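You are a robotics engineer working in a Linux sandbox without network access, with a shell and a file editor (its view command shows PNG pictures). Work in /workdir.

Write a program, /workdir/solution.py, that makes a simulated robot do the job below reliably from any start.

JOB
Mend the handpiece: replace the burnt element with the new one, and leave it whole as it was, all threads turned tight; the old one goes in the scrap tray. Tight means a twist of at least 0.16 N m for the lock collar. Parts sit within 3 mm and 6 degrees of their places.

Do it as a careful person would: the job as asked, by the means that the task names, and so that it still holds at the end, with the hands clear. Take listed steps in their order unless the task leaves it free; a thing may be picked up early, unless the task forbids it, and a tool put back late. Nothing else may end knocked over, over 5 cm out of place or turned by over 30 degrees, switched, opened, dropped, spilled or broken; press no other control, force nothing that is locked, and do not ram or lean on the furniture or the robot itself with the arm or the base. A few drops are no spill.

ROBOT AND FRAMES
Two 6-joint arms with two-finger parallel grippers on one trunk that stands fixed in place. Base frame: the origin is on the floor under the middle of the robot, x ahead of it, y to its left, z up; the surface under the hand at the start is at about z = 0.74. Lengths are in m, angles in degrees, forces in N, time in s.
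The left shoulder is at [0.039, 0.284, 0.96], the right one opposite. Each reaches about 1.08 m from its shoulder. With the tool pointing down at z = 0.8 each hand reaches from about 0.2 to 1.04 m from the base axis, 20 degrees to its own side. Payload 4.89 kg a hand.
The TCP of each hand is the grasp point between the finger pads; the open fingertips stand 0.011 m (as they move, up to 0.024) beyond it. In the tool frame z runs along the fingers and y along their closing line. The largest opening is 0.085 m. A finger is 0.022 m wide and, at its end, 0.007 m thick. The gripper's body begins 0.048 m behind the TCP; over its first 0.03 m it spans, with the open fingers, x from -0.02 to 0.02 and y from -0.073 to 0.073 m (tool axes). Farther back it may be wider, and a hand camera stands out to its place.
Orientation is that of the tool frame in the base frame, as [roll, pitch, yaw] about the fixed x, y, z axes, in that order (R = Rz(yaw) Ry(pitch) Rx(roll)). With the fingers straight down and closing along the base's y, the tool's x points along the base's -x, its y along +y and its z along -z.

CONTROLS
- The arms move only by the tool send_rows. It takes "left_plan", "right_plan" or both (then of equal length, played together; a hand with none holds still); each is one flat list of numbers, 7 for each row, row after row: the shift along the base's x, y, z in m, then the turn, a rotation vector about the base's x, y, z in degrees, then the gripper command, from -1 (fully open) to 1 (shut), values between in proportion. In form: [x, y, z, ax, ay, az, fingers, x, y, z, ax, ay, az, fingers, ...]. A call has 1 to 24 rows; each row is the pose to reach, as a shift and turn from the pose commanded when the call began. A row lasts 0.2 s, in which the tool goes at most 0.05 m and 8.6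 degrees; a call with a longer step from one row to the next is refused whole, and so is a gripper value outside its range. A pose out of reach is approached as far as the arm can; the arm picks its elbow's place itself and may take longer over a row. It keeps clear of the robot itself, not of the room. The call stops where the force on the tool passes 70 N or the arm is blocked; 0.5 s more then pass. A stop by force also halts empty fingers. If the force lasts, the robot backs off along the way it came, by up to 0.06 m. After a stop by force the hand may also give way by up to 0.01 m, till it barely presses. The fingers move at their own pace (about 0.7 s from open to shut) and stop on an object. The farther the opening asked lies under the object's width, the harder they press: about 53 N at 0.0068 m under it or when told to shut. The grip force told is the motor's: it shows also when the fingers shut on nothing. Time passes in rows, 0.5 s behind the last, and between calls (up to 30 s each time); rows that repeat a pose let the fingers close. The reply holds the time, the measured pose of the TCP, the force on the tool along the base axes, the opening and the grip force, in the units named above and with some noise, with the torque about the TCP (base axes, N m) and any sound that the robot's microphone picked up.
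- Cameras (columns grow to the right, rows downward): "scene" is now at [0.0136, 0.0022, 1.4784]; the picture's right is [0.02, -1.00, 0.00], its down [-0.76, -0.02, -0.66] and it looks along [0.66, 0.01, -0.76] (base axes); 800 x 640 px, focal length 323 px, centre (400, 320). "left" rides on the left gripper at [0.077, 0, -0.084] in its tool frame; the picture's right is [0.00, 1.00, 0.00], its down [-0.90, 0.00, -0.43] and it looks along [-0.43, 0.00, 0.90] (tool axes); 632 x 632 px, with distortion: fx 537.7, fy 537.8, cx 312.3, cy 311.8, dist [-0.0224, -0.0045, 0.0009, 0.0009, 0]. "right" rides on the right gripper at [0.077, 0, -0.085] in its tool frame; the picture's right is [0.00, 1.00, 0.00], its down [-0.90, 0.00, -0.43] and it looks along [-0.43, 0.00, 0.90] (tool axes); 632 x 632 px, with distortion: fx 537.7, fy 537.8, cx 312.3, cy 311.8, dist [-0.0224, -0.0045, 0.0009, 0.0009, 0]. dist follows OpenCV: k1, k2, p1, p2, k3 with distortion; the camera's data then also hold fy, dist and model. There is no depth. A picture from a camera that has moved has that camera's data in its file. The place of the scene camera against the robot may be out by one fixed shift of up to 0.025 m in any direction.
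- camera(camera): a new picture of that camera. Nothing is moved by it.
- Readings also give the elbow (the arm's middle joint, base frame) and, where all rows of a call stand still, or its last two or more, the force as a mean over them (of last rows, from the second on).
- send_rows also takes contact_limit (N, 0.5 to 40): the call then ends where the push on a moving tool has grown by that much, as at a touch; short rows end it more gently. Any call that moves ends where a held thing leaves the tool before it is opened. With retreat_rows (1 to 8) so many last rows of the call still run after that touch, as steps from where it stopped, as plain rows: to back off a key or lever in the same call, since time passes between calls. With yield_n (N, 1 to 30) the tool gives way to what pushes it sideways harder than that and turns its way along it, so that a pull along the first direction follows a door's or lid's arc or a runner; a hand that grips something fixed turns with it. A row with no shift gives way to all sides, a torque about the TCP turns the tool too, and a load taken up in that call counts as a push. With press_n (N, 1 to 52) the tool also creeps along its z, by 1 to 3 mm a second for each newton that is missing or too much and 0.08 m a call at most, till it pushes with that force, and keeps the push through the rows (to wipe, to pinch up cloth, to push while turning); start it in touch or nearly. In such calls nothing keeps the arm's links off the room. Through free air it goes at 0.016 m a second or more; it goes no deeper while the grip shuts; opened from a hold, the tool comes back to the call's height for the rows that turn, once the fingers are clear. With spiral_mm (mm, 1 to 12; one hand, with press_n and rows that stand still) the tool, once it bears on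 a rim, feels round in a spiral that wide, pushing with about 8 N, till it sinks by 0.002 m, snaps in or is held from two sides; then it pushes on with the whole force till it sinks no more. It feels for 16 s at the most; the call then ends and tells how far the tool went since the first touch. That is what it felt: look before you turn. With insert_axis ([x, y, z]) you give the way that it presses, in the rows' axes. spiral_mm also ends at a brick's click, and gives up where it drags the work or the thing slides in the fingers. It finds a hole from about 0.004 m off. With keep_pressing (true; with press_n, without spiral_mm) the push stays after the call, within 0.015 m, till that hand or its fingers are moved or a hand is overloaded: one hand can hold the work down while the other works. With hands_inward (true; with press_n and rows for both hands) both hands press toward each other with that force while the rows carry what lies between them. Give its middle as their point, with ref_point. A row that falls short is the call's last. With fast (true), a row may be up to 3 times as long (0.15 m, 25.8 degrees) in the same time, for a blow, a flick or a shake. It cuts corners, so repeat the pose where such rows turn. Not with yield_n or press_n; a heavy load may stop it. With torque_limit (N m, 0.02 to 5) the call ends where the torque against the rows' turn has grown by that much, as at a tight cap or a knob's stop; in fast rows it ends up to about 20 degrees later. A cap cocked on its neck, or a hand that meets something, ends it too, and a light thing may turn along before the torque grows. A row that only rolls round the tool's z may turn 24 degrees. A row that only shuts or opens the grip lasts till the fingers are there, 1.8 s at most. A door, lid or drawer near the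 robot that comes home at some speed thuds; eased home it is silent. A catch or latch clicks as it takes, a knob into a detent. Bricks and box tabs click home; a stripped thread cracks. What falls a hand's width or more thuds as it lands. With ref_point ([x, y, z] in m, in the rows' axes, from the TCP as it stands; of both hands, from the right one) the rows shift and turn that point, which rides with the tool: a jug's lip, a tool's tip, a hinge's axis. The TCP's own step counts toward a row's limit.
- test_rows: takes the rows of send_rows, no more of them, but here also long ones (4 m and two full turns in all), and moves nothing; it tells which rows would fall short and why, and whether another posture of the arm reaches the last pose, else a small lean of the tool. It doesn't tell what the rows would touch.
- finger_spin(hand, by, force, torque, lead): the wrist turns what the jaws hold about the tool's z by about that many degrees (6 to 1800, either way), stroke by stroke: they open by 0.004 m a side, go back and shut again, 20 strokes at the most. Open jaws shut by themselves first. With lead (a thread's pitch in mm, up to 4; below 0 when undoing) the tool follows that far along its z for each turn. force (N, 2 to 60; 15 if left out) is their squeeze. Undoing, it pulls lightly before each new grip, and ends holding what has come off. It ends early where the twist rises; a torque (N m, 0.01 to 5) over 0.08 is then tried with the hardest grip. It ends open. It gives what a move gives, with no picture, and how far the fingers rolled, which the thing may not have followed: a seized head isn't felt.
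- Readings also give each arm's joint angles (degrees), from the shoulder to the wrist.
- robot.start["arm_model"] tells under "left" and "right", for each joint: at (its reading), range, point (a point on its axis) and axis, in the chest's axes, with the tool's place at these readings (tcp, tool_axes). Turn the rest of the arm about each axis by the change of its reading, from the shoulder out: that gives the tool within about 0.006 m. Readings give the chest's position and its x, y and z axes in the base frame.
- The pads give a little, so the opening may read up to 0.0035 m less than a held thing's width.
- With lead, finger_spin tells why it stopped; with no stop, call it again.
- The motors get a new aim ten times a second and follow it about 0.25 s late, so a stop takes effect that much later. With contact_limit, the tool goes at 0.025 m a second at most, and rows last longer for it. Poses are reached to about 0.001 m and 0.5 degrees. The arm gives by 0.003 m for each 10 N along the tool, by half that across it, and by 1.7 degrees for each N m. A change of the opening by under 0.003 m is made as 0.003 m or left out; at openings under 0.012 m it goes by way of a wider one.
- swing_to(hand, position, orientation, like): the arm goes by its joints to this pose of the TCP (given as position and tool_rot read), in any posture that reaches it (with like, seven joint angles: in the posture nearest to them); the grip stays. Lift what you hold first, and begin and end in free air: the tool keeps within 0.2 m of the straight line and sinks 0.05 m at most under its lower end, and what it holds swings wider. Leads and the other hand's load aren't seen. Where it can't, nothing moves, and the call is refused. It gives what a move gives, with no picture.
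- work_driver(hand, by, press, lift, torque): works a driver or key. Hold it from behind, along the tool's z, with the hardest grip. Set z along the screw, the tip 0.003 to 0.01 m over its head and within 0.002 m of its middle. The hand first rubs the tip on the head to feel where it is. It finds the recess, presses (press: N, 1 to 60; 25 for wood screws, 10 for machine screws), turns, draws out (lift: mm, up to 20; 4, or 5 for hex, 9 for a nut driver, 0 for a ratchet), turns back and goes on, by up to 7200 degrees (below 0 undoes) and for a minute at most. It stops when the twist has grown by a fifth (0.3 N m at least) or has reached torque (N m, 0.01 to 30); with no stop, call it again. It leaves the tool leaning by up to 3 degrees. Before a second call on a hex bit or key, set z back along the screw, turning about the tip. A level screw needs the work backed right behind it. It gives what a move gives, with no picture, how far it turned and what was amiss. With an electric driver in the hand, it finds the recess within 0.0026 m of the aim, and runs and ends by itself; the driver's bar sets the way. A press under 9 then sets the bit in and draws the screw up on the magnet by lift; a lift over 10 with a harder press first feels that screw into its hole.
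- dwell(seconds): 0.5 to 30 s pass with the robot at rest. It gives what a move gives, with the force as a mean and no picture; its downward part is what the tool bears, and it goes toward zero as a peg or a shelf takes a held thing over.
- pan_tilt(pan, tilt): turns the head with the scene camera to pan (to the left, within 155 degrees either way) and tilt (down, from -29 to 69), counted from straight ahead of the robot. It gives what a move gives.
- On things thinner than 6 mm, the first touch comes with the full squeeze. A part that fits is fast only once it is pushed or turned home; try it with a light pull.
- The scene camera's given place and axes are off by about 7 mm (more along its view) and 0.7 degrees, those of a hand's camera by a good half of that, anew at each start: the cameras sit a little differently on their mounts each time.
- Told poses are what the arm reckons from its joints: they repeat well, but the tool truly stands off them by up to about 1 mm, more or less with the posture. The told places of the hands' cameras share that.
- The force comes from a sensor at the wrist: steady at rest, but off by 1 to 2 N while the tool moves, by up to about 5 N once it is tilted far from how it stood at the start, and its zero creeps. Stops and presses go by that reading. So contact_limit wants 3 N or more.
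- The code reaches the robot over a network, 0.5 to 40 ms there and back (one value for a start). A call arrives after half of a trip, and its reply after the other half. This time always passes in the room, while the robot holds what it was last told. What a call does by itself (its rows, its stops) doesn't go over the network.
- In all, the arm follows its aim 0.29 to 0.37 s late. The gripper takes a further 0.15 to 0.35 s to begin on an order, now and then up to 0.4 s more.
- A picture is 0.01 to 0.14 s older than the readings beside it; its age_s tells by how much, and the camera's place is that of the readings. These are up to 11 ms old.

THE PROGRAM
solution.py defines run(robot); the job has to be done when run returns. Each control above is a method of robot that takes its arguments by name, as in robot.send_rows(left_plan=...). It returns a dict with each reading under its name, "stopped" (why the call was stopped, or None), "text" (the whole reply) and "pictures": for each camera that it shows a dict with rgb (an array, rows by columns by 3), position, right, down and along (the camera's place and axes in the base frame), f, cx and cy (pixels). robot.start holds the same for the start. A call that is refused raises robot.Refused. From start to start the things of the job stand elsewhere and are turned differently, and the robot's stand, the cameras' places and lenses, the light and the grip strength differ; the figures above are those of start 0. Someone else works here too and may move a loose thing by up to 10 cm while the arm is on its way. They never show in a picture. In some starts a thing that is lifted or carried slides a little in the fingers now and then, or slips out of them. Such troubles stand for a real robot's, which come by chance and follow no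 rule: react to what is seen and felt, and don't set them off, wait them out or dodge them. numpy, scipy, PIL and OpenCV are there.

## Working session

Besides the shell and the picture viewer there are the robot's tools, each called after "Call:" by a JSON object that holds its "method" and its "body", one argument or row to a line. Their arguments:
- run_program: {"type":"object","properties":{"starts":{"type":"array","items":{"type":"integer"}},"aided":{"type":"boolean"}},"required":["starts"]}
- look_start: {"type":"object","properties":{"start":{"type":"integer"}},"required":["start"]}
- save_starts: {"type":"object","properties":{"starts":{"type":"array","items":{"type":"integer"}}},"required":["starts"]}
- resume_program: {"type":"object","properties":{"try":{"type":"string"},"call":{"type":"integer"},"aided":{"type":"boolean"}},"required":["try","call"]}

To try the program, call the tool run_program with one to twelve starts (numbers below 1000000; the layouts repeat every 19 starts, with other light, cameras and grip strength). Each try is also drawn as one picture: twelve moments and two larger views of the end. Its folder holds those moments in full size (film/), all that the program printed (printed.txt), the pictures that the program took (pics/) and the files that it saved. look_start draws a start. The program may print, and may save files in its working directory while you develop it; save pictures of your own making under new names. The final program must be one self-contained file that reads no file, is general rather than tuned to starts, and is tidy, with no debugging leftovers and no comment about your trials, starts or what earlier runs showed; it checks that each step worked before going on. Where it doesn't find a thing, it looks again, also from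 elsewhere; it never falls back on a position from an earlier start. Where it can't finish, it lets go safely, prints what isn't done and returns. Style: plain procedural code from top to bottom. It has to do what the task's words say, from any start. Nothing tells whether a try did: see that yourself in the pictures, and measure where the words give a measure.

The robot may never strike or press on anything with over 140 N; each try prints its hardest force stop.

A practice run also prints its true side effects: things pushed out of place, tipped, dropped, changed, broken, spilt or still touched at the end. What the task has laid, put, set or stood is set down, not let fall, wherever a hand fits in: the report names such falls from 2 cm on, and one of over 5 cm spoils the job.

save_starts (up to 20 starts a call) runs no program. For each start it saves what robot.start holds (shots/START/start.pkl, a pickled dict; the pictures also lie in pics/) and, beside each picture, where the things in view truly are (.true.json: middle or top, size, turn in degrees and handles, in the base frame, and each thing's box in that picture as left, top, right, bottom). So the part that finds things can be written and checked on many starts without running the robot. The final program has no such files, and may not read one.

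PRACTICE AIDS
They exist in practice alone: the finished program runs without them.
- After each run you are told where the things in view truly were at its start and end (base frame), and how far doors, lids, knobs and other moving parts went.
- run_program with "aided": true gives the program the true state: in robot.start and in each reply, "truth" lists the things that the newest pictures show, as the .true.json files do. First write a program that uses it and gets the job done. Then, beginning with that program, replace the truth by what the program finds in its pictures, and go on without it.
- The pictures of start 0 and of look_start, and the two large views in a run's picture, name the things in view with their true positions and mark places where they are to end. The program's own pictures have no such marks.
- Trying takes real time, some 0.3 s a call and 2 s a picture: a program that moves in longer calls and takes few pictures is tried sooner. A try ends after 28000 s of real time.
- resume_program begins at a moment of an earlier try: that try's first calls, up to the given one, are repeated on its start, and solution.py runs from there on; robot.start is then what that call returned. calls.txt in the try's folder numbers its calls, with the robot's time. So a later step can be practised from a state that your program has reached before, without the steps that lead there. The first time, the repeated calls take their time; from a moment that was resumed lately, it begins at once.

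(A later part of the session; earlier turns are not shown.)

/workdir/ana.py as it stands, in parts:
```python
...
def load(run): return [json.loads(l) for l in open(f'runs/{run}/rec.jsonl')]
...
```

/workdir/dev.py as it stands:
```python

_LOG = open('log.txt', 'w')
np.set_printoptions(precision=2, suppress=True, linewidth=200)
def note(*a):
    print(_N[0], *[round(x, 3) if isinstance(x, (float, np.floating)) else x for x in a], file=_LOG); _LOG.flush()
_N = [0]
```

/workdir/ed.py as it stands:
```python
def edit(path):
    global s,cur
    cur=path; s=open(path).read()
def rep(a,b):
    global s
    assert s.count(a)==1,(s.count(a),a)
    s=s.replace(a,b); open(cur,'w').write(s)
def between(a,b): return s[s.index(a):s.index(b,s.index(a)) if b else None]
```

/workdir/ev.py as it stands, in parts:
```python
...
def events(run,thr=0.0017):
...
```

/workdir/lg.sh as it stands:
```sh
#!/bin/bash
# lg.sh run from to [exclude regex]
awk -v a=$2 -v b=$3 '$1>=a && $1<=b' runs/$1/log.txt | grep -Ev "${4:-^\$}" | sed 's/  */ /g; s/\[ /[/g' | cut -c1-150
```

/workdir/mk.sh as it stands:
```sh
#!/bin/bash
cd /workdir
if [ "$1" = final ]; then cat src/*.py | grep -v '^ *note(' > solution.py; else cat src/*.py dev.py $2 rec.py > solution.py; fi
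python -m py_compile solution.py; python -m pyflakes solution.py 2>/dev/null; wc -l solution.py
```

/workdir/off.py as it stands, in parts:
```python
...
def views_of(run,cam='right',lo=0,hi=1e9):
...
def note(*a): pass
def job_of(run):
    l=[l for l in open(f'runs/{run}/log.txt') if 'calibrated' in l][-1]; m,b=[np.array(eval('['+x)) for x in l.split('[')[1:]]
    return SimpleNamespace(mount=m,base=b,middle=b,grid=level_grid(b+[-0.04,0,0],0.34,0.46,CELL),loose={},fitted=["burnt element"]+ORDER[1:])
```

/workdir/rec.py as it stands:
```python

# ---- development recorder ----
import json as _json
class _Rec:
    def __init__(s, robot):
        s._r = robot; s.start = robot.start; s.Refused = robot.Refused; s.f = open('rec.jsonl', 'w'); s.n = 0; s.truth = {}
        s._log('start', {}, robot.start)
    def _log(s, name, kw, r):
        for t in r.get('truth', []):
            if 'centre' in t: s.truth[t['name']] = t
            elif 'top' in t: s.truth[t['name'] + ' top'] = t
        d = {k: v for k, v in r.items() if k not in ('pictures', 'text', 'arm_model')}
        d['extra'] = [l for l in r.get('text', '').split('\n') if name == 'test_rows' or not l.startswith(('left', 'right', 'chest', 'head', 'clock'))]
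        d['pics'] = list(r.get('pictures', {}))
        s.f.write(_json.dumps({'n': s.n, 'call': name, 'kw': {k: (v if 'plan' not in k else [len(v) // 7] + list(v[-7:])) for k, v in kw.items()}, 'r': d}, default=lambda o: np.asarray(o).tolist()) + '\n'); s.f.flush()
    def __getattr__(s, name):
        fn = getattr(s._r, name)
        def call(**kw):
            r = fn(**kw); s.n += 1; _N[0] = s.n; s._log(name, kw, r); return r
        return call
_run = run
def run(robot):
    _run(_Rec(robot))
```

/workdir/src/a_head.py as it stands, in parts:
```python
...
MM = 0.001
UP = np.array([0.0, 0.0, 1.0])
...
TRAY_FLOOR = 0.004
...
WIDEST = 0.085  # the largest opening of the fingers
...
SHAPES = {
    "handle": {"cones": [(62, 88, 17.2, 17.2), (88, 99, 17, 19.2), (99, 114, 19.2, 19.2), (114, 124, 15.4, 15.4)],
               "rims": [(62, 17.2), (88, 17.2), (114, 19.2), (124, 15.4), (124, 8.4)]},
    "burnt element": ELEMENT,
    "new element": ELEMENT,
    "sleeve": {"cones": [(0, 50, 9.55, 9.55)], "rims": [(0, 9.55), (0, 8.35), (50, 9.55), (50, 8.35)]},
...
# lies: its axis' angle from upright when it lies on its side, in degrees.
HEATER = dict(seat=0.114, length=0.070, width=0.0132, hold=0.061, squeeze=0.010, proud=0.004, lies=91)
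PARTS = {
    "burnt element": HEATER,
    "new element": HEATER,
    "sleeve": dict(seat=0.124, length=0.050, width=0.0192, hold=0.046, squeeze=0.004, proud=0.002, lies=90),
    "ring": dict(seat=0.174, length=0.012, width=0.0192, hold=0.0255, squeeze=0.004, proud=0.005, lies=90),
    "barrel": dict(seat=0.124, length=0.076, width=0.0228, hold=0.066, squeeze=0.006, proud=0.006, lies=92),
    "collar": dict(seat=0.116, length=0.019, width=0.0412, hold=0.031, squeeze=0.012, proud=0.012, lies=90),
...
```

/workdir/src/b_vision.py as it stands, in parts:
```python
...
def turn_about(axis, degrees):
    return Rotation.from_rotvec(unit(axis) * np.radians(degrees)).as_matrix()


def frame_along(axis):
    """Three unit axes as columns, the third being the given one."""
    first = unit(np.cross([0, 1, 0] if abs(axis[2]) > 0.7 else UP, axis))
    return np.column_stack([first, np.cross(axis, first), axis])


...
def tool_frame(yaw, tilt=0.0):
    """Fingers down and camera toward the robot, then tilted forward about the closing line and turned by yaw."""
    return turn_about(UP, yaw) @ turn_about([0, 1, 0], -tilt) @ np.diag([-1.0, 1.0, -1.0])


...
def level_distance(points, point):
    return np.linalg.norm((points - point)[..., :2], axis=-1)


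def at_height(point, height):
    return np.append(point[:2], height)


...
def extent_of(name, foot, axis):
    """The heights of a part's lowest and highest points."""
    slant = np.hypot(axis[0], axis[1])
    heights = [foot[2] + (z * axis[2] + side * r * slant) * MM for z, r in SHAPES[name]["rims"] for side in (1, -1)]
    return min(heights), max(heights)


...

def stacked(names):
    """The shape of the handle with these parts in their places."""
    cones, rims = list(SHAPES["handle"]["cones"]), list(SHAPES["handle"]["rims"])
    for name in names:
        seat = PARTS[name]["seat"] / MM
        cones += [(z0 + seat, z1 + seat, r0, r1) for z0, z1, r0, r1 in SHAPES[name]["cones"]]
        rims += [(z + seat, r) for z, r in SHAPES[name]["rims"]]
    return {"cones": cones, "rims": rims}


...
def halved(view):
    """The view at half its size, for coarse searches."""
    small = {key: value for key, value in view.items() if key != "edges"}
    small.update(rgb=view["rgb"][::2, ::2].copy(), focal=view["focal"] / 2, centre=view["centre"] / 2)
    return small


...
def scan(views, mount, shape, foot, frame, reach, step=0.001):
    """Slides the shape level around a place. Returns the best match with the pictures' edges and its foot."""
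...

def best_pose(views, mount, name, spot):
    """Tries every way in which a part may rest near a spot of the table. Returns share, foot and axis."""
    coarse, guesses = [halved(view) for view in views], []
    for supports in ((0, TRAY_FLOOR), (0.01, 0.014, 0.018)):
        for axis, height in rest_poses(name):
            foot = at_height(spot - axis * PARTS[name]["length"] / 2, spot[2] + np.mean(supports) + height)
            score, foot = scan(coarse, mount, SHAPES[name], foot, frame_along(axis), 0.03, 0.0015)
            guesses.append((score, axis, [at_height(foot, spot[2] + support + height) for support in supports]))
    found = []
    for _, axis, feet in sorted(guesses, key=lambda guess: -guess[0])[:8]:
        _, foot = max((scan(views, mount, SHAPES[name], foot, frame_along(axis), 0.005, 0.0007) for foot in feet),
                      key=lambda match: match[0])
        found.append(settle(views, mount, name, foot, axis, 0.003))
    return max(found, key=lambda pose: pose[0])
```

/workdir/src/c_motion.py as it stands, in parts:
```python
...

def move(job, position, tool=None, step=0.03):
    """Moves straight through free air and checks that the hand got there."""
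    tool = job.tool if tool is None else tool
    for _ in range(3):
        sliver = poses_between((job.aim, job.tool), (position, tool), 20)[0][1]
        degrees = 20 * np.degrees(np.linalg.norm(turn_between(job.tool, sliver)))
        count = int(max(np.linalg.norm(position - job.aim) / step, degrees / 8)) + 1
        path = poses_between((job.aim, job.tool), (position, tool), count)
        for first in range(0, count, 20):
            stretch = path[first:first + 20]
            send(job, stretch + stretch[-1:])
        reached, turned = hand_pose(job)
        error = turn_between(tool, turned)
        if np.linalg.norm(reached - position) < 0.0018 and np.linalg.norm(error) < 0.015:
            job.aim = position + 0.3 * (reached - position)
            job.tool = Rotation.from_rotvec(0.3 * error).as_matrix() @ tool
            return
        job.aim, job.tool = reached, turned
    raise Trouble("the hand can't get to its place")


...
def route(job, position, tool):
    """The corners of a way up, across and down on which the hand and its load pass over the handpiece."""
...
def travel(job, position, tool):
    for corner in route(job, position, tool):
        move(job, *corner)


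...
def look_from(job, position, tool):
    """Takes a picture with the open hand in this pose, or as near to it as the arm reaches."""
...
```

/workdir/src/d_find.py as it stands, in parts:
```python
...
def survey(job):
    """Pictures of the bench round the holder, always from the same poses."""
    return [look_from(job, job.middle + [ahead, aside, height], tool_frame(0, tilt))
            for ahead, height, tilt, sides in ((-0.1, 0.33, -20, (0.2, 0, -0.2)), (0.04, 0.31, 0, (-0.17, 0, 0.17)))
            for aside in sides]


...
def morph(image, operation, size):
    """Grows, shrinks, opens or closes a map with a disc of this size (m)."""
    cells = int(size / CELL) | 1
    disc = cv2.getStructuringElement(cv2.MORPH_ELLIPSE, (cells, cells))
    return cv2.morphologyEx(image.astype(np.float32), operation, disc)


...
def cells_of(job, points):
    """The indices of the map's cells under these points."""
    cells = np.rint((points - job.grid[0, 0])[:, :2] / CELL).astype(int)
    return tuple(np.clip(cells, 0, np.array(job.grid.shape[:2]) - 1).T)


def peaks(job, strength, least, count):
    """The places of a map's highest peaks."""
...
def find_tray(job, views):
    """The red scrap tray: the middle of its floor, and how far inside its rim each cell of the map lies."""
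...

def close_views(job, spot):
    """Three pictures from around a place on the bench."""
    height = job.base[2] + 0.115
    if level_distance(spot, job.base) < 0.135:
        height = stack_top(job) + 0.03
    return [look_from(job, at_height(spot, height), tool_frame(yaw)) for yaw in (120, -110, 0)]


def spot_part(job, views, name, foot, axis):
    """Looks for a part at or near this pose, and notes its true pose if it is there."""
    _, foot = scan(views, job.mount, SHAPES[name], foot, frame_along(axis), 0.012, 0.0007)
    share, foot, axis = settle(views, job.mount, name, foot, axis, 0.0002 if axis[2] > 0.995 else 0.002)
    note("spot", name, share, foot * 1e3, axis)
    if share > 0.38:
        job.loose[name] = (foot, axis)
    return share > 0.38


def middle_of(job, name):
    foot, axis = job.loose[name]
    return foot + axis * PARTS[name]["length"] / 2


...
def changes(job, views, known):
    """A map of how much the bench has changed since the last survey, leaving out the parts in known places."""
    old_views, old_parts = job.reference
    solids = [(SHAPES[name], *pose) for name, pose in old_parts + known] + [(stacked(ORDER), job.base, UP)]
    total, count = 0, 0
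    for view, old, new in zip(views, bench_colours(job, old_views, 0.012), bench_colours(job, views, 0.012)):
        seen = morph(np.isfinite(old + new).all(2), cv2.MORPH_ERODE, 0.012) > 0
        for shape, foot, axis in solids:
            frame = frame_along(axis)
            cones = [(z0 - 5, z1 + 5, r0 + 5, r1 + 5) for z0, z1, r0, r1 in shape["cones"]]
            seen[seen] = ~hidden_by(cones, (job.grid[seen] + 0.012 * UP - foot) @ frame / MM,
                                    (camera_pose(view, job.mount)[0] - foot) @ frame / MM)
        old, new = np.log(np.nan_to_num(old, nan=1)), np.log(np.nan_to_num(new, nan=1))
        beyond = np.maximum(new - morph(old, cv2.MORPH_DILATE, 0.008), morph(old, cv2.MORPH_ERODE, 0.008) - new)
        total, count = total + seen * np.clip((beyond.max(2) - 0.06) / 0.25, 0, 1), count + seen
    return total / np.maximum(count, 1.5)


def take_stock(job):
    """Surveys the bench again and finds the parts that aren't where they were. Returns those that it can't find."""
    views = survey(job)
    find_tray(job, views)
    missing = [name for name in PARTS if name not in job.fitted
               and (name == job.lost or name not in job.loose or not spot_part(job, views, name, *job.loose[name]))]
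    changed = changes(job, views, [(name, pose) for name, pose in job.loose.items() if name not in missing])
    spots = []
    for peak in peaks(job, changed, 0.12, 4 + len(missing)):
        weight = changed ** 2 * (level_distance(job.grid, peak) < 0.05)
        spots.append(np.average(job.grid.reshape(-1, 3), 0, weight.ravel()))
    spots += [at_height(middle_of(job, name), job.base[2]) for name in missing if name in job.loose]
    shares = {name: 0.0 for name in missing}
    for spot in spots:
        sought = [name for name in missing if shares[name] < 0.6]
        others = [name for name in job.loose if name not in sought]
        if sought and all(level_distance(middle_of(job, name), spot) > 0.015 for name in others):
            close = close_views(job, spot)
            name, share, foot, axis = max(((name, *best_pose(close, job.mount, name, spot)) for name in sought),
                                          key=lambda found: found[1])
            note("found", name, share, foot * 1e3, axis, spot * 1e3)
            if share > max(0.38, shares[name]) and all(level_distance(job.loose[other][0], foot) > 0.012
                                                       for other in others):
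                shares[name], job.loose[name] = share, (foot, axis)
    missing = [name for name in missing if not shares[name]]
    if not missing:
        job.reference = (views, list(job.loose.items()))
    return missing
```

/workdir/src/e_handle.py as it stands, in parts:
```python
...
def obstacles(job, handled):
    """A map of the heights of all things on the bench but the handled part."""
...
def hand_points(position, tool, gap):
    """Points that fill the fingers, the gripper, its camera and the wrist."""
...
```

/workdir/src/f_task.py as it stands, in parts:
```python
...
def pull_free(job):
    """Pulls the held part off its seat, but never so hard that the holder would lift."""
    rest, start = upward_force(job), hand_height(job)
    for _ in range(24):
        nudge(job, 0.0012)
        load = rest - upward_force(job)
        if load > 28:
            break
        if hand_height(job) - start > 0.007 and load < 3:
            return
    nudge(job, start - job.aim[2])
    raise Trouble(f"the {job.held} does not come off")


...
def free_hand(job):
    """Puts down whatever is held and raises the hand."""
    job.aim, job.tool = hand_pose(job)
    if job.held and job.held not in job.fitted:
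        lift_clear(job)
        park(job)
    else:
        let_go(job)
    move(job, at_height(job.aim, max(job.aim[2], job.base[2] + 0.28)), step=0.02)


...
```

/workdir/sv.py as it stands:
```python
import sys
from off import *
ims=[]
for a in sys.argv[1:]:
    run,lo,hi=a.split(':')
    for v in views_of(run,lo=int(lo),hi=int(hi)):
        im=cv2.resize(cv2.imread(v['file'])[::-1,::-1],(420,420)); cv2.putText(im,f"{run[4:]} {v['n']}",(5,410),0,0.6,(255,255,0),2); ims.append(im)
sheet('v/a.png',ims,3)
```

```bash
cd /workdir && python ana.py 026_start28 81 85 nozz | cut -c1-250; grep -h found runs/02[356]*/log.txt | python -c "
import sys,re,collections
D=collections.defaultdict(list)
for l in sys.stdin:
    m=re.match(r'\d+ found (\D+) ([\d.]+)',l); D[m[1]].append(round(float(m[2]),2))
for k,v in D.items(): print(k,sorted(set(x for x in v if x>0.27)))"; grep -h " spot " runs/02[2356]*/log.txt | python -c "
import sys,re,collections,numpy as np
D=collections.defaultdict(list)
for l in sys.stdin:
    m=re.match(r'\d+ spot (\D+) ([\d.]+)',l); D[m[1]].append(round(float(m[2]),2))
for k,v in D.items(): print(k,sorted(x for x in v if x<0.47),np.median(v))";  ./lg.sh 026_start24 541 626 'tray|spot'; python sv.py 026_start24:633:652
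```

```text
81 camera camer=right  <nozz [0.558,-0.015,0.948] y-93.0 t0>
82 send_r r2(0.0,0.0,8.9|0) t103 [0.5584,-0.0154,1.0267] [179.9,0.0,-179.8] F[0.2,1.1,0.1] Tz-0.01 o39.2 g0  <nozz [0.558,-0.015,0.948] y-93.0 t0>
83 send_r r2(-0.1,-0.1,-0.0|-0) t104 [0.5584,-0.0154,1.0267] [179.9,0.0,-179.8] F[0.3,1.3,0.2] Tz-0.01 o39.2 g0  <nozz [0.558,-0.015,0.948] y-93.0 t0>
84 send_r r2(-0.1,-0.0,-23.0|-0) t105 [0.5576,-0.0155,1.0036] [180.0,0.0,-179.8] F[-0.1,0.6,0.6] Tz0.0 o39.2 g0  <nozz [0.558,-0.015,0.948] y-93.0 t0>
85 send_r r20(0.0,0.0,-45.0|0) conta=4 t110 [0.5579,-0.0151,0.9583] [179.9,0.0,-179.8] F[-0.4,-0.1,1.1] Tz0.02 o39.2 g0  <nozz [0.558,-0.015,0.948] y-93.0 t0>
barrel [0.28, 0.45, 0.47, 0.5, 0.53, 0.55, 0.58, 0.59, 0.6, 0.63, 0.68, 0.71, 0.73, 0.74]
sleeve [0.28, 0.56, 0.74, 0.75, 0.76, 0.79, 0.84, 0.89]
ring [0.3, 0.33, 0.43, 0.75, 0.81, 0.82, 0.87, 0.89, 0.9, 0.93, 0.94]
collar [0.68, 0.69, 0.73, 0.78]
nozzle [0.67, 0.68, 0.69, 0.71, 0.72, 0.73, 0.79, 0.82, 0.86, 0.87, 0.88]
new element [0.29, 0.31, 0.41, 0.42, 0.43, 0.65, 0.68]
burnt element [0.53, 0.54, 0.55, 0.56, 0.59, 0.65]
new element [0.38, 0.39, 0.39, 0.39, 0.39, 0.39, 0.4, 0.41, 0.41, 0.42, 0.43, 0.44, 0.45, 0.46] 0.59
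sleeve [0.42, 0.45] 0.75
ring [] 0.74
barrel [0.44, 0.45] 0.805
collar [] 0.78
nozzle [0.05, 0.2, 0.28, 0.32, 0.34, 0.35, 0.46] 0.73
burnt element [] 0.77
541 DROP ('new element', 1) [3.2 -54.69 220.08]
542 TROUBLE the new element is not in the fingers
562 peak [556.11 -126.99 740.2 ] 0.883
562 peak [566.11 -91.99 740.2 ] 0.821
562 peak [533.61 -219.49 740.2 ] 0.142
577 found new element 0.424 [557.38 -90.27 757.51] [1. 0.09 0.03] [561.73 -111. 740.2 ]
593 found new element 0.431 [557.26 -90.32 757.58] [0.99 0.09 0.04] [562.61 -107.23 740.2 ]
609 found new element 0.294 [498.01 -180.79 749.38] [0.39 -0.92 -0.05] [535.55 -217.34 740.2 ]
625 found new element 0.311 [497.61 -179.8 748.73] [0.39 -0.92 -0.04] [529.05 -198.49 740.2 ]
625 STOCK new element missing [] true [-1.61 -71.51 21.8 ] 64 believed [28.47 -52.58 18.66] 88
```

View /workdir/v/a.png

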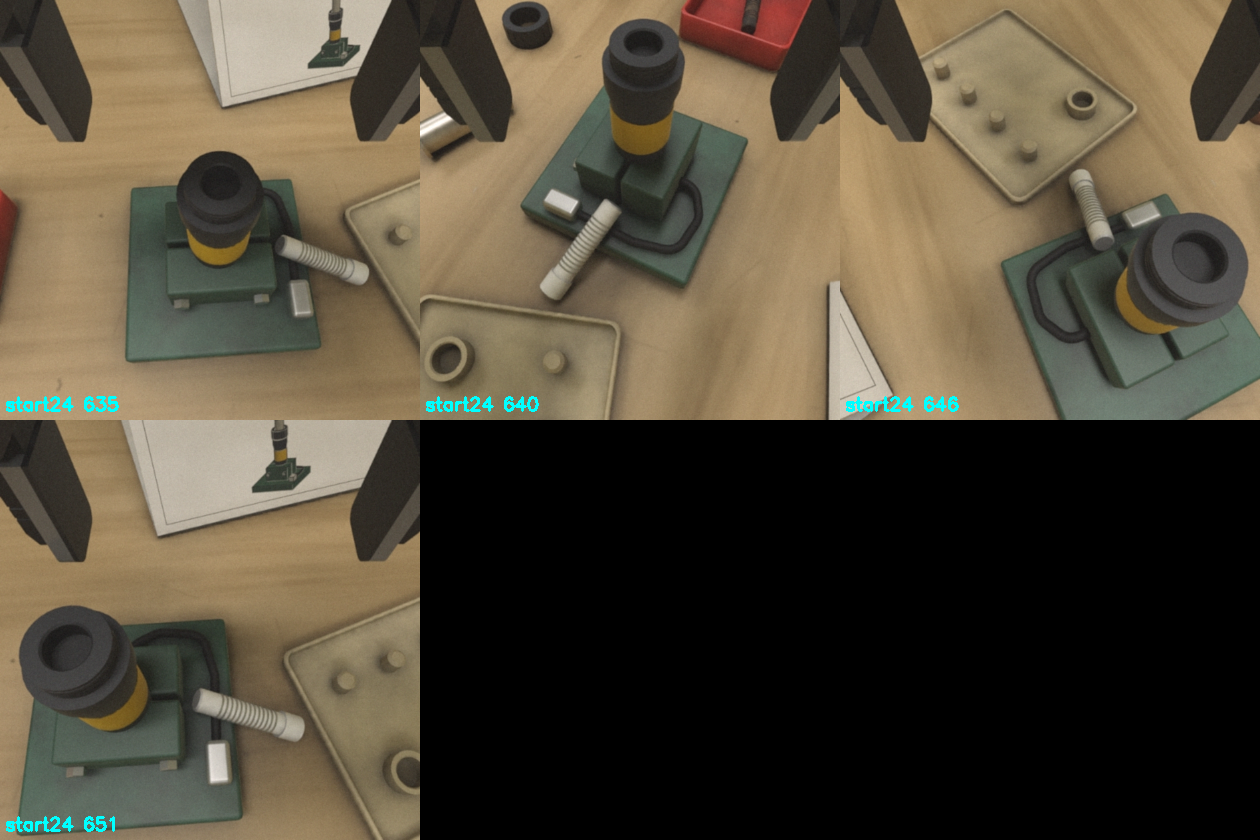

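```bash
cd /workdir && python ana.py 026_start28 96 100 nozz | cut -c1-250; python - <<'E'
from ev import *
import re
for d in sorted(glob.glob('runs/0[12][3-7]_*')):
    L=load(d[5:]); out=[]
    for e in events(d[5:]):
        m=re.match(r'\s+\d+-(\d+) t\d+ (.*): in hand \[(.*)\]->\[(.*)\] tilt (\d+)->(\d+) (.*)',e)
        if m:
            dd=np.array(m[4].split(),float)-np.array(m[3].split(),float)
            if np.linalg.norm(dd)>2.2 and m[7]=='[]':
                p=L[int(m[1])]['kw'].get('right_plan',[0]*4)
                out.append(f"{m[2].split()[-1][:4]}{dd.round().astype(int)}@r{p[0]}({np.hypot(p[1],p[2])*1e3:.0f},{p[3]*1e3:.0f})")
    if out: print(d[5:],' '.join(out))
E
```

```text
96 send_r r3(0.0,0.0,14.1|0) t126 [0.5579,-0.0152,0.9761] [179.9,0.0,-179.8] F[0.3,0.5,0.7] Tz-0.02 o26.6 g45  <nozz [0.558,-0.015,0.972] y-93.0 t0>
97 test_r r18(-170.0,-0.1,-211.9|-0) every row is in reach <nozz [0.558,-0.015,0.972] y-93.0 t0>
98 send_r r2(0.0,0.0,23.1|0) t127 [0.558,-0.0153,0.9992] [179.9,0.0,-179.8] F[-0.2,0.6,-0.1] Tz-0.02 o26.6 g45  <nozz [0.558,-0.015,0.995] y-93.0 t0>
99 send_r r7(-170.1,-0.1,0.0|-0) t129 [0.3877,-0.0156,0.9995] [179.9,-0.2,179.7] F[0.7,0.4,0.3] Tz-0.01 o26.6 g44  <nozz [0.388,-0.015,0.995] y-93.0 t0>
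100 send_r r8(0.1,0.0,-195.0|0) t130 [0.3884,-0.0162,0.8375] [180.0,-0.3,179.7] F[0.8,1.0,0.4] Tz0.0 o17.3 g0 heard: thud stopped in row 6: the held thing left the tool <nozz [0.258,0.11,0.753] y-147.0 t115>Traceback (most recent call last):
  File "<stdin>", line 4, in <module>
  File "/workdir/ana.py", line 4, in load
    def load(run): return [json.loads(l) for l in open(f'runs/{run}/rec.jsonl')]
                                                  ~~~~^^^^^^^^^^^^^^^^^^^^^^^^^
FileNotFoundError: [Errno 2] No such file or directory: 'runs/013_start0/rec.jsonl'
```

```bash
cd /workdir && cat > sl.py <<'E'
from ev import *
import re
for d in sorted(glob.glob('runs/'+sys.argv[1]+'/rec.jsonl')):
    d=d[:-10]; L=load(d[5:]); out=[]
    for e in events(d[5:]):
        m=re.match(r'\s+\d+-(\d+) t\d+ (.*): in hand \[(.*)\]->\[(.*)\] tilt (\d+)->(\d+) (.*)',e)
        if m:
            dd=np.array(m[4].split(),float)-np.array(m[3].split(),float)
            if np.linalg.norm(dd)>2.2 and m[7]=='[]':
                p=L[int(m[1])]['kw'].get('right_plan',[0]*4)
                out.append(f"{m[2].split()[-1][:4]}{dd.round().astype(int)}@r{p[0]}({np.hypot(p[1],p[2])*1e3:.0f},{p[3]*1e3:.0f})")
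    for c in L:
        if 'left the tool' in (c['r'].get('stopped') or ''): out.append(f"SLIP@{c['n']}")
    if out: print(d[5:],' '.join(out))
E
python sl.py '0[12][3-7]_*' | sed 's/  */ /g'
```

```text
014_start1 SLIP@260
014_start3 SLIP@205
014_start4 ring[0 0 2]@r8(0,92) barr[-1 1 2]@r8(0,92) coll[0 0 2]@r8(0,92) elem[0 0 2]@r8(0,92) barr[-37 -31 92]@r6(208,0) coll[-39 -33 92]@r6(208,0) SLIP@59
014_start6 nozz[ 0 0 -3]@r7(263,0)
017_start19 nozz[ 0 0 -4]@r8(264,0)
017_start20 nozz[ 0 0 -4]@r9(0,-285) coll[0 0 5]@r9(0,88)
017_start3 barr[-1 0 2]@r8(0,-244)
023_start21 SLIP@1437
023_start22 ring[ 1 1 -2]@r6(0,0)
023_start26 barr[4 0 2]@r9(0,-215)
023_start28 barr[ 1 0 17]@r5(0,30) ring[ 0 0 -2]@r10(263,0) SLIP@301 SLIP@588 SLIP@840
025_start28 barr[ 0 0 26]@r8(0,67)
026_start28 SLIP@100
026_start30 ring[4 0 8]@r6(0,0)
```

```bash
cd /workdir && python - <<'E'
from ed import *
edit('src/a_head.py')
rep("hold=0.061","hold=0.047"); rep("hold=0.046","hold=0.033"); rep("hold=0.066","hold=0.048")

edit('src/b_vision.py')
rep('''def stacked(''','''def leaning_poses(name):
    """Ways in which a part may lean on something, each as its axis and the height of its foot."""
    step, steepest = (8, 42) if PARTS[name]["length"] > 0.045 else (15, 15)
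    axes = [turn_about(UP, heading) @ turn_about([0, 1, 0], angle) @ UP
            for angle in range(steepest, 181 - steepest, step)
            for heading in np.arange(0, 360, step / np.sin(np.radians(angle)))]
    return [(axis, -extent_of(name, np.zeros(3), axis)[0]) for axis in axes]


def stacked(''')
rep(between('def best_pose','    found = []'),'''def best_pose(views, mount, name, spot, poses):
    """Tries a part in these poses near a spot, on the table and a little higher. Returns share, foot and axis."""
    coarse, guesses = [halved(view) for view in views], []
    for supports in ((0, TRAY_FLOOR), (0.01, 0.014, 0.018)):
        for axis, height in poses:
            foot = at_height(spot - axis * PARTS[name]["length"] / 2, spot[2] + np.mean(supports) + height)
            score, foot = scan(coarse, mount, SHAPES[name], foot, frame_along(axis), 0.03, 0.0015)
            guesses.append((score, axis, [at_height(foot, spot[2] + support + height) for support in supports]))
''')

edit('src/c_motion.py')
rep('''def move(job, position, tool=None, step=0.03):
    """Moves straight through free air and checks that the hand got there."""''','''def move(job, position, tool=None, step=0.03, tolerance=0.0018):
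    """Moves straight through free air and checks that the hand got there."""''')
rep("< 0.0018 and np.linalg.norm(error) < 0.015:","< tolerance and np.linalg.norm(error) < 8 * tolerance:")
rep('''    for corner in route(job, position, tool):
        move(job, *corner)
''','''    step = 0.02 if job.held else 0.03
    for corner in route(job, position, tool)[:-1]:
        move(job, *corner, step, 0.015)
    move(job, position, tool, step)
''')

edit('src/d_find.py')
rep(between('def close_views','def spot_part'),'''def close_views(job, spot):
    """Three pictures from around a place on the bench, each from as low as there is room for the hand."""
    _, heights = obstacles(job, None)
    views = []
    for yaw in (120, -110, 0):
        position, tool = at_height(spot, job.base[2] + 0.115), tool_frame(yaw)
        points = hand_points(position, tool, WIDEST)
        lacking = (job.base[2] + heights[cells_of(job, points)] + 0.02 - points[:, 2]).max()
        views.append(look_from(job, position + max(lacking, 0) * UP, tool))
    return views


''')
rep('''"""A map of how much the bench has changed since the last survey, leaving out the parts in known places."""''',
    '''"""A map of how much the bench has changed since the last survey; nan where known parts stand or stood."""''')
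rep("    return total / np.maximum(count, 1.5)\n","    return np.where(count > 0, total / np.maximum(count, 1.5), np.nan)\n")
rep(between('def take_stock',None),'''def search(job, names, changed):
    """Looks for these parts where the bench has changed and where they were last. Returns the poses found."""
    strength, spots, found = np.nan_to_num(changed), [], {}
    possible = morph(np.nan_to_num(changed, nan=1), cv2.MORPH_DILATE, 0.02)
    for peak in peaks(job, strength, 0.15, 3 + len(names)):
        weight = strength ** 2 * (level_distance(job.grid, peak) < 0.05)
        spots.append(np.average(job.grid.reshape(-1, 3), 0, weight.ravel()))
    spots[1:1] = [at_height(middle_of(job, name), job.base[2]) for name in names if name in job.loose]
    taken, views = [middle_of(job, name) for name in job.loose if name not in names], {}
    for name in names:
        best = 0.42
        for poses, index in [(rest_poses, index) for index in range(len(spots))] + [(leaning_poses, 0)] * bool(spots):
            if index not in views:
                views[index] = close_views(job, spots[index])
            share, foot, axis = best_pose(views[index], job.mount, name, spots[index], poses(name))
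            line = foot + np.outer(np.linspace(0, PARTS[name]["length"], 7), axis)
            note("found", name, share, foot * 1e3, axis, index, possible[cells_of(job, line)].mean())
            if (share > best and possible[cells_of(job, line)].mean() > 0.35
                    and all(level_distance(other, line[3]) > 0.012 for other in taken)):
                best, found[name] = share, (foot, axis)
            if best > 0.55:
                break
    return found


def take_stock(job):
    """Surveys the bench again and finds the parts that aren't where they were. Returns those that it can't find."""
    views = survey(job)
    find_tray(job, views)
    missing = [name for name in PARTS if name not in job.fitted
               and (name == job.lost or name not in job.loose or not spot_part(job, views, name, *job.loose[name]))]
    known = [(name, pose) for name, pose in job.loose.items() if name not in missing]
    found = search(job, missing, changes(job, views, known))
    job.loose.update(found)
    if len(found) == len(missing):
        job.reference = (views, list(job.loose.items()))
    return [name for name in missing if name not in found]
''')

edit('src/f_task.py')
rep("> 0.007 and load < 3","> 0.007 and load < 7")
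rep("job.base[2] + 0.28)), step=0.02)","job.base[2] + 0.26)), step=0.02, tolerance=0.04)")
E
cat > t13.py <<'E'
from off import *
import time,off
off.note=lambda *a: print('  ',*a)
run='026_start24'; job=job_of(run); V=views_of(run,lo=563,hi=577)
t=time.time(); print(best_pose(V,job.mount,'new element',np.array([561.73,-111,740.2])*MM,leaning_poses('new element')),time.time()-t, len(leaning_poses('new element')),len(leaning_poses('ring')))
E
python t13.py
```

```text
(0.7358778715133667, array([ 0.56, -0.14,  0.75]), array([0.16, 0.89, 0.43])) 17.958348989486694 517 186
```

```bash
cd /workdir && python - <<'E'
from ed import *
edit('src/d_find.py')
rep('''    taken, views = [middle_of(job, name) for name in job.loose if name not in names], {}
    for name in names:
        best = 0.42
''','''    taken, views = {name: middle_of(job, name) for name in job.loose if name not in names}, {}
    for name in names:
        best, others = 0.42, list(taken.values())
''')
rep("for other in taken)):\n                best, found[name] = share, (foot, axis)","for other in others)):\n                best, found[name], taken[name] = share, (foot, axis), line[3]")
E
./mk.sh dev x3.py
```

```text
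1488 solution.py
```

Call:
{"method": "run_program", "body": {
  "starts": [28,32,33,34,35,36,37,38],
  "aided": true
}}

```text
start 28: the program ran to its end; ended at 1937 s after 1180 calls; force stops 0; side effects: none; picture: runs/027_start28/film.png
truly, at the start (base frame, m): steel barrel middle [0.558, -0.015, 0.902], turned -93.0 degrees; new element middle [0.504, -0.184, 0.779], turned -103.0 degrees; lock collar middle [0.558, -0.015, 0.865], turned -93.0 degrees; air nozzle middle [0.558, -0.015, 0.948], turned -93.0 degrees; scrap tray top [0.583, 0.201, 0.744], turned -108.0 degrees; scrap tray middle [0.583, 0.201, 0.754], turned -108.0 degrees; spares tray middle [0.523, -0.24, 0.75], turned -103.0 degrees
truly, at the end (base frame, m): steel barrel middle [0.558, -0.015, 0.902], turned -97.0 degrees; lock collar middle [0.558, -0.015, 0.865], turned 34.0 degrees; air nozzle middle [0.558, -0.015, 0.948], turned 40.0 degrees; burnt element middle [0.581, 0.2, 0.752], turned 149.0 degrees; scrap tray top [0.583, 0.201, 0.744], turned -108.0 degrees; clamped handle middle [0.558, -0.015, 0.802], turned -93.0 degrees; spares tray middle [0.523, -0.24, 0.75], turned -103.0 degrees
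Trouble: the ring is not in the fingers.
Trouble: the sleeve is not in the fingers.
Trouble: the nozzle is not in the fingers.
Trouble: the nozzle is not in the fingers.
Trouble: the nozzle is not in the fingers.
The handpiece is mended.

start 32: the program ran to its end; ended at 2889 s after 1781 calls; force stops 0; side effects: none; picture: runs/027_start32/film.png
truly, at the start (base frame, m): steel barrel middle [0.614, -0.027, 0.902], turned -85.0 degrees; new element middle [0.579, -0.18, 0.779], turned -84.0 degrees; lock collar middle [0.614, -0.027, 0.865], turned -85.0 degrees; air nozzle middle [0.614, -0.027, 0.948], turned -85.0 degrees; scrap tray top [0.604, 0.145, 0.744], turned -75.0 degrees; scrap tray middle [0.604, 0.145, 0.754], turned -75.0 degrees; spares tray middle [0.616, -0.226, 0.75], turned -84.0 degrees; clamped handle middle [0.614, -0.027, 0.802], turned -85.0 degrees; screen cloth middle [0.573, 0.471, 0.761], its own corners [[0.674, 0.489, 0.746], [0.634, 0.504, 0.741], [0.482, 0.531, 0.741], [0.597, 0.369, 0.747]], 24% lying open
truly, at the end (base frame, m): mica sleeve middle [0.522, -0.124, 0.765], turned -65.0 degrees; guide ring middle [0.445, 0.155, 0.746], turned -129.0 degrees; steel barrel middle [0.442, 0.063, 0.778], turned -84.0 degrees; new element middle [0.444, -0.204, 0.748], turned 91.0 degrees; lock collar middle [0.444, -0.117, 0.749], turned 36.0 degrees; air nozzle middle [0.445, -0.027, 0.76], turned -84.0 degrees; burnt element middle [0.597, 0.145, 0.751], turned -152.0 degrees; scrap tray top [0.604, 0.145, 0.744], turned -75.0 degrees; clamped handle middle [0.614, -0.027, 0.802], turned -85.0 degrees; spares tray middle [0.616, -0.226, 0.75], turned -84.0 degrees
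Trouble: the sleeve is not in the fingers.
Trouble: the new element is not in the fingers.
Trouble: the new element can't be stood upright.
Trouble: the new element can't be stood upright.
Trouble: the new element can't be stood upright.
Trouble: the new element can't be stood upright.
Trouble: the new element can't be stood upright.
Trouble: the new element can't be stood upright.
Trouble: the new element can't be stood upright.
Not done: rebuilding the handpiece with the new element; the last look at the scrap tray.

start 33: the program ran to its end; ended at 2175 s after 1395 calls; force stops 0; side effects: none; picture: runs/027_start33/film.png
truly, at the start (base frame, m): steel barrel middle [0.57, -0.051, 0.902], turned -95.0 degrees; new element middle [0.513, -0.207, 0.779], turned -92.0 degrees; lock collar middle [0.57, -0.051, 0.865], turned -95.0 degrees; air nozzle middle [0.57, -0.051, 0.948], turned -95.0 degrees; scrap tray top [0.57, 0.148, 0.744], turned -99.0 degrees; spares tray middle [0.543, -0.258, 0.75], turned -92.0 degrees; handpiece leaflet middle [0.872, -0.253, 0.873], turned -93.0 degrees; clamped handle middle [0.57, -0.051, 0.802], turned -95.0 degrees
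truly, at the end (base frame, m): guide ring middle [0.57, -0.051, 0.92], turned 56.0 degrees; steel barrel middle [0.57, -0.051, 0.902], turned -95.0 degrees; new element middle [0.57, -0.051, 0.889], turned -101.0 degrees; lock collar middle [0.57, -0.051, 0.865], turned 31.0 degrees; air nozzle middle [0.396, -0.047, 0.75], turned -92.0 degrees; burnt element middle [0.569, 0.148, 0.752], turned -135.0 degrees; scrap tray top [0.57, 0.148, 0.744], turned -99.0 degrees; clamped handle middle [0.57, -0.051, 0.802], turned -95.0 degrees; spares tray middle [0.543, -0.258, 0.75], turned -92.0 degrees
Trouble: the ring is not in the fingers.
Trouble: the new element does not go into its place.
Trouble: the new element does not go into its place.
Trouble: the new element does not go into its place.
Trouble: the new element does not go into its place.
Trouble: the new element does not go into its place.
Trouble: the sleeve is not in the fingers.
Trouble: the collar is not in the fingers.
Trouble: the nozzle is not in the fingers.
Not done: rebuilding the handpiece with the new element; the last look at the scrap tray.

start 34: the program ran to its end; ended at 1517 s after 956 calls; force stops 0; side effects: none; picture: runs/027_start34/film.png
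truly, at the start (base frame, m): steel barrel middle [0.552, -0.099, 0.902], turned -92.0 degrees; new element middle [0.47, -0.291, 0.779], turned -71.0 degrees; lock collar middle [0.552, -0.099, 0.865], turned -92.0 degrees; air nozzle middle [0.552, -0.099, 0.948], turned -92.0 degrees; scrap tray top [0.541, 0.068, 0.744], turned -119.0 degrees; clamped handle middle [0.552, -0.099, 0.802], turned -92.0 degrees; scrap tray middle [0.541, 0.068, 0.754], turned -119.0 degrees; spares tray middle [0.517, -0.328, 0.75], turned -71.0 degrees
truly, at the end (base frame, m): steel barrel middle [0.553, -0.099, 0.902], turned -98.0 degrees; lock collar middle [0.552, -0.099, 0.865], turned 35.0 degrees; air nozzle middle [0.553, -0.098, 0.948], turned -89.0 degrees; burnt element middle [0.54, 0.068, 0.752], turned -15.0 degrees; scrap tray top [0.541, 0.068, 0.744], turned -119.0 degrees; clamped handle middle [0.552, -0.099, 0.802], turned -92.0 degrees; spares tray middle [0.517, -0.328, 0.75], turned -71.0 degrees
Trouble: the sleeve is not in the fingers.
Trouble: the new element is not in the fingers.
Trouble: the barrel is not in the fingers.
Trouble: the nozzle is not where it was.
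The handpiece is mended.

start 35: the program ran to its end; ended at 1870 s after 1080 calls; force stops 0; side effects: heater barrel on the floor; picture: runs/027_start35/film.png
truly, at the start (base frame, m): steel barrel middle [0.572, -0.112, 0.902], turned -97.0 degrees; new element middle [0.525, -0.266, 0.779], turned -82.0 degrees; lock collar middle [0.572, -0.112, 0.865], turned -97.0 degrees; air nozzle middle [0.572, -0.112, 0.948], turned -97.0 degrees; scrap tray top [0.62, 0.082, 0.744], turned -80.0 degrees; spares tray middle [0.564, -0.311, 0.75], turned -82.0 degrees; scrap tray middle [0.62, 0.082, 0.754], turned -80.0 degrees; clamped handle middle [0.572, -0.112, 0.802], turned -97.0 degrees; grey barrel plug middle [0.469, -0.571, 0.745], turned 83.0 degrees; screen cloth middle [0.635, 0.385, 0.761], its own corners [[0.738, 0.381, 0.746], [0.702, 0.404, 0.741], [0.559, 0.462, 0.741], [0.638, 0.28, 0.747]], 24% lying open; red banana plug middle [0.463, -0.59, 0.745], turned 83.0 degrees
truly, at the end (base frame, m): mica sleeve middle [0.572, -0.112, 0.889], turned -78.0 degrees; guide ring middle [0.572, -0.112, 0.92], turned -98.0 degrees; new element middle [0.572, -0.112, 0.889], turned -80.0 degrees; lock collar middle [0.403, -0.187, 0.749], turned 19.0 degrees; air nozzle middle [0.373, -0.101, 0.75], turned -100.0 degrees; burnt element middle [0.622, 0.081, 0.752], turned -149.0 degrees; scrap tray top [0.62, 0.082, 0.744], turned -80.0 degrees; clamped handle middle [0.572, -0.112, 0.802], turned -97.0 degrees; spares tray middle [0.564, -0.311, 0.75], turned -82.0 degrees
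Trouble: the nozzle is not in the fingers.
Trouble: the sleeve is not in the fingers.
Trouble: the sleeve is not in the fingers.
Trouble: the barrel is not in the fingers.
Trouble: the barrel is not in the fingers.
Trouble: the barrel is not in the fingers.
Trouble: the barrel is not in the fingers.
Trouble: the barrel is not in the fingers.
Trouble: the barrel is not in the fingers.
Not done: rebuilding the handpiece with the new element; the last look at the scrap tray.

start 36: the program ran to its end; ended at 1925 s after 1146 calls; force stops 0; side effects: none; picture: runs/027_start36/film.png
truly, at the start (base frame, m): steel barrel middle [0.606, 0.008, 0.902], turned -87.0 degrees; new element middle [0.559, -0.144, 0.779], turned -88.0 degrees; lock collar middle [0.606, 0.008, 0.865], turned -87.0 degrees; air nozzle middle [0.606, 0.008, 0.948], turned -87.0 degrees; scrap tray top [0.598, 0.182, 0.744], turned -83.0 degrees; spares tray middle [0.593, -0.193, 0.75], turned -88.0 degrees; clamped handle middle [0.606, 0.008, 0.802], turned -87.0 degrees; scrap tray middle [0.598, 0.182, 0.754], turned -83.0 degrees
truly, at the end (base frame, m): steel barrel middle [0.606, 0.008, 0.902], turned -88.0 degrees; lock collar middle [0.606, 0.008, 0.865], turned 42.0 degrees; air nozzle middle [0.606, 0.008, 0.948], turned 52.0 degrees; burnt element middle [0.595, 0.183, 0.751], turned 178.0 degrees; scrap tray top [0.597, 0.183, 0.744], turned -84.0 degrees; clamped handle middle [0.606, 0.008, 0.802], turned -87.0 degrees; spares tray middle [0.593, -0.193, 0.75], turned -88.0 degrees
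Trouble: the burnt element is not in the fingers.
Trouble: the new element does not go into its place.
Trouble: the sleeve is not in the fingers.
Trouble: the nozzle is not in the fingers.
The handpiece is mended.

start 37: the program ran to its end; ended at 1723 s after 1075 calls; force stops 0; side effects: none; picture: runs/027_start37/film.png
truly, at the start (base frame, m): steel barrel middle [0.62, -0.067, 0.902], turned -92.0 degrees; new element middle [0.594, -0.213, 0.779], turned -71.0 degrees; lock collar middle [0.62, -0.067, 0.865], turned -92.0 degrees; air nozzle middle [0.62, -0.067, 0.948], turned -92.0 degrees; scrap tray top [0.623, 0.133, 0.744], turned -109.0 degrees; spares tray middle [0.64, -0.25, 0.75], turned -71.0 degrees; clamped handle middle [0.62, -0.067, 0.802], turned -92.0 degrees; scrap tray middle [0.623, 0.133, 0.754], turned -109.0 degrees
truly, at the end (base frame, m): steel barrel middle [0.621, -0.067, 0.902], turned -94.0 degrees; lock collar middle [0.621, -0.067, 0.865], turned 164.0 degrees; air nozzle middle [0.622, -0.067, 0.948], turned -93.0 degrees; burnt element middle [0.616, 0.137, 0.751], turned 150.0 degrees; scrap tray top [0.623, 0.134, 0.744], turned -109.0 degrees; clamped handle middle [0.621, -0.067, 0.802], turned -92.0 degrees; spares tray middle [0.64, -0.25, 0.75], turned -71.0 degrees
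Trouble: the collar is not in the fingers.
Trouble: the new element is not in the fingers.
Trouble: the new element does not go into its place.
Trouble: the ring is not in the fingers.
The handpiece is mended.

start 38: the program ran to its end; ended at 2071 s after 1281 calls; force stops 0; side effects: none; picture: runs/027_start38/film.png
truly, at the start (base frame, m): steel barrel middle [0.588, -0.088, 0.902], turned -94.0 degrees; new element middle [0.546, -0.228, 0.779], turned -92.0 degrees; lock collar middle [0.588, -0.088, 0.865], turned -94.0 degrees; air nozzle middle [0.588, -0.088, 0.948], turned -94.0 degrees; scrap tray top [0.578, 0.107, 0.744], turned -91.0 degrees; spares tray middle [0.576, -0.279, 0.75], turned -92.0 degrees; clamped handle middle [0.588, -0.088, 0.802], turned -94.0 degrees; scrap tray middle [0.578, 0.107, 0.754], turned -91.0 degrees; handpiece leaflet middle [0.871, -0.305, 0.873], turned -97.0 degrees
truly, at the end (base frame, m): steel barrel middle [0.587, -0.088, 0.902], turned -94.0 degrees; lock collar middle [0.588, -0.088, 0.865], turned -121.0 degrees; air nozzle middle [0.588, -0.087, 0.948], turned 164.0 degrees; burnt element middle [0.579, 0.107, 0.752], turned -15.0 degrees; scrap tray top [0.578, 0.107, 0.744], turned -91.0 degrees; clamped handle middle [0.588, -0.088, 0.802], turned -94.0 degrees; spares tray middle [0.576, -0.279, 0.75], turned -92.0 degrees
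Trouble: the nozzle is not in the fingers.
Trouble: the collar is not in the fingers.
Trouble: the ring is not in the fingers.
Trouble: something is in the way of the hand.
Trouble: something is in the way of the hand.
Trouble: something is in the way of the hand.
Trouble: the collar is not where it was.
Trouble: the nozzle is not in the fingers.
The handpiece is mended.
```

```bash
cd /workdir && ls && wc -l src/*.py && cat mk.sh && cat lg.sh && ls runs | tail -30
```

```text
__pycache__
ana.py
cal.pkl
dev.py
e.py
ed.py
ev.py
lg.sh
lib0.py
mk.sh
mont.py
off.py
old
pics
rec.py
runs
shots
sl.py
snd.py
solution.py
src
start0
sv.py
t1.py
t10.py
t11.py
t12.py
t13.py
t2.py
t3.py
t4.py
t5.py
t6.py
t7.py
t8.py
t9.py
v
x1.py
x2.py
x3.py
x4.py
   67 src/a_head.py
  361 src/b_vision.py
  161 src/c_motion.py
  288 src/d_find.py
  254 src/e_handle.py
  294 src/f_task.py
 1425 total
#!/bin/bash
cd /workdir
if [ "$1" = final ]; then cat src/*.py | grep -v '^ *note(' > solution.py; else cat src/*.py dev.py $2 rec.py > solution.py; fi
python -m py_compile solution.py; python -m pyflakes solution.py 2>/dev/null; wc -l solution.py
#!/bin/bash
# lg.sh run from to [exclude regex]
awk -v a=$2 -v b=$3 '$1>=a && $1<=b' runs/$1/log.txt | grep -Ev "${4:-^\$}" | sed 's/  */ /g; s/\[ /[/g' | cut -c1-150
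023_start24
023_start25
023_start26
023_start27
023_start28
024_start21
025_start21
025_start24
025_start27
025_start28
025_start29
025_start30
025_start31
025_start32
026_start21
026_start24
026_start27
026_start28
026_start29
026_start30
026_start31
026_start32
027_start28
027_start32
027_start33
027_start34
027_start35
027_start36
027_start37
027_start38
```

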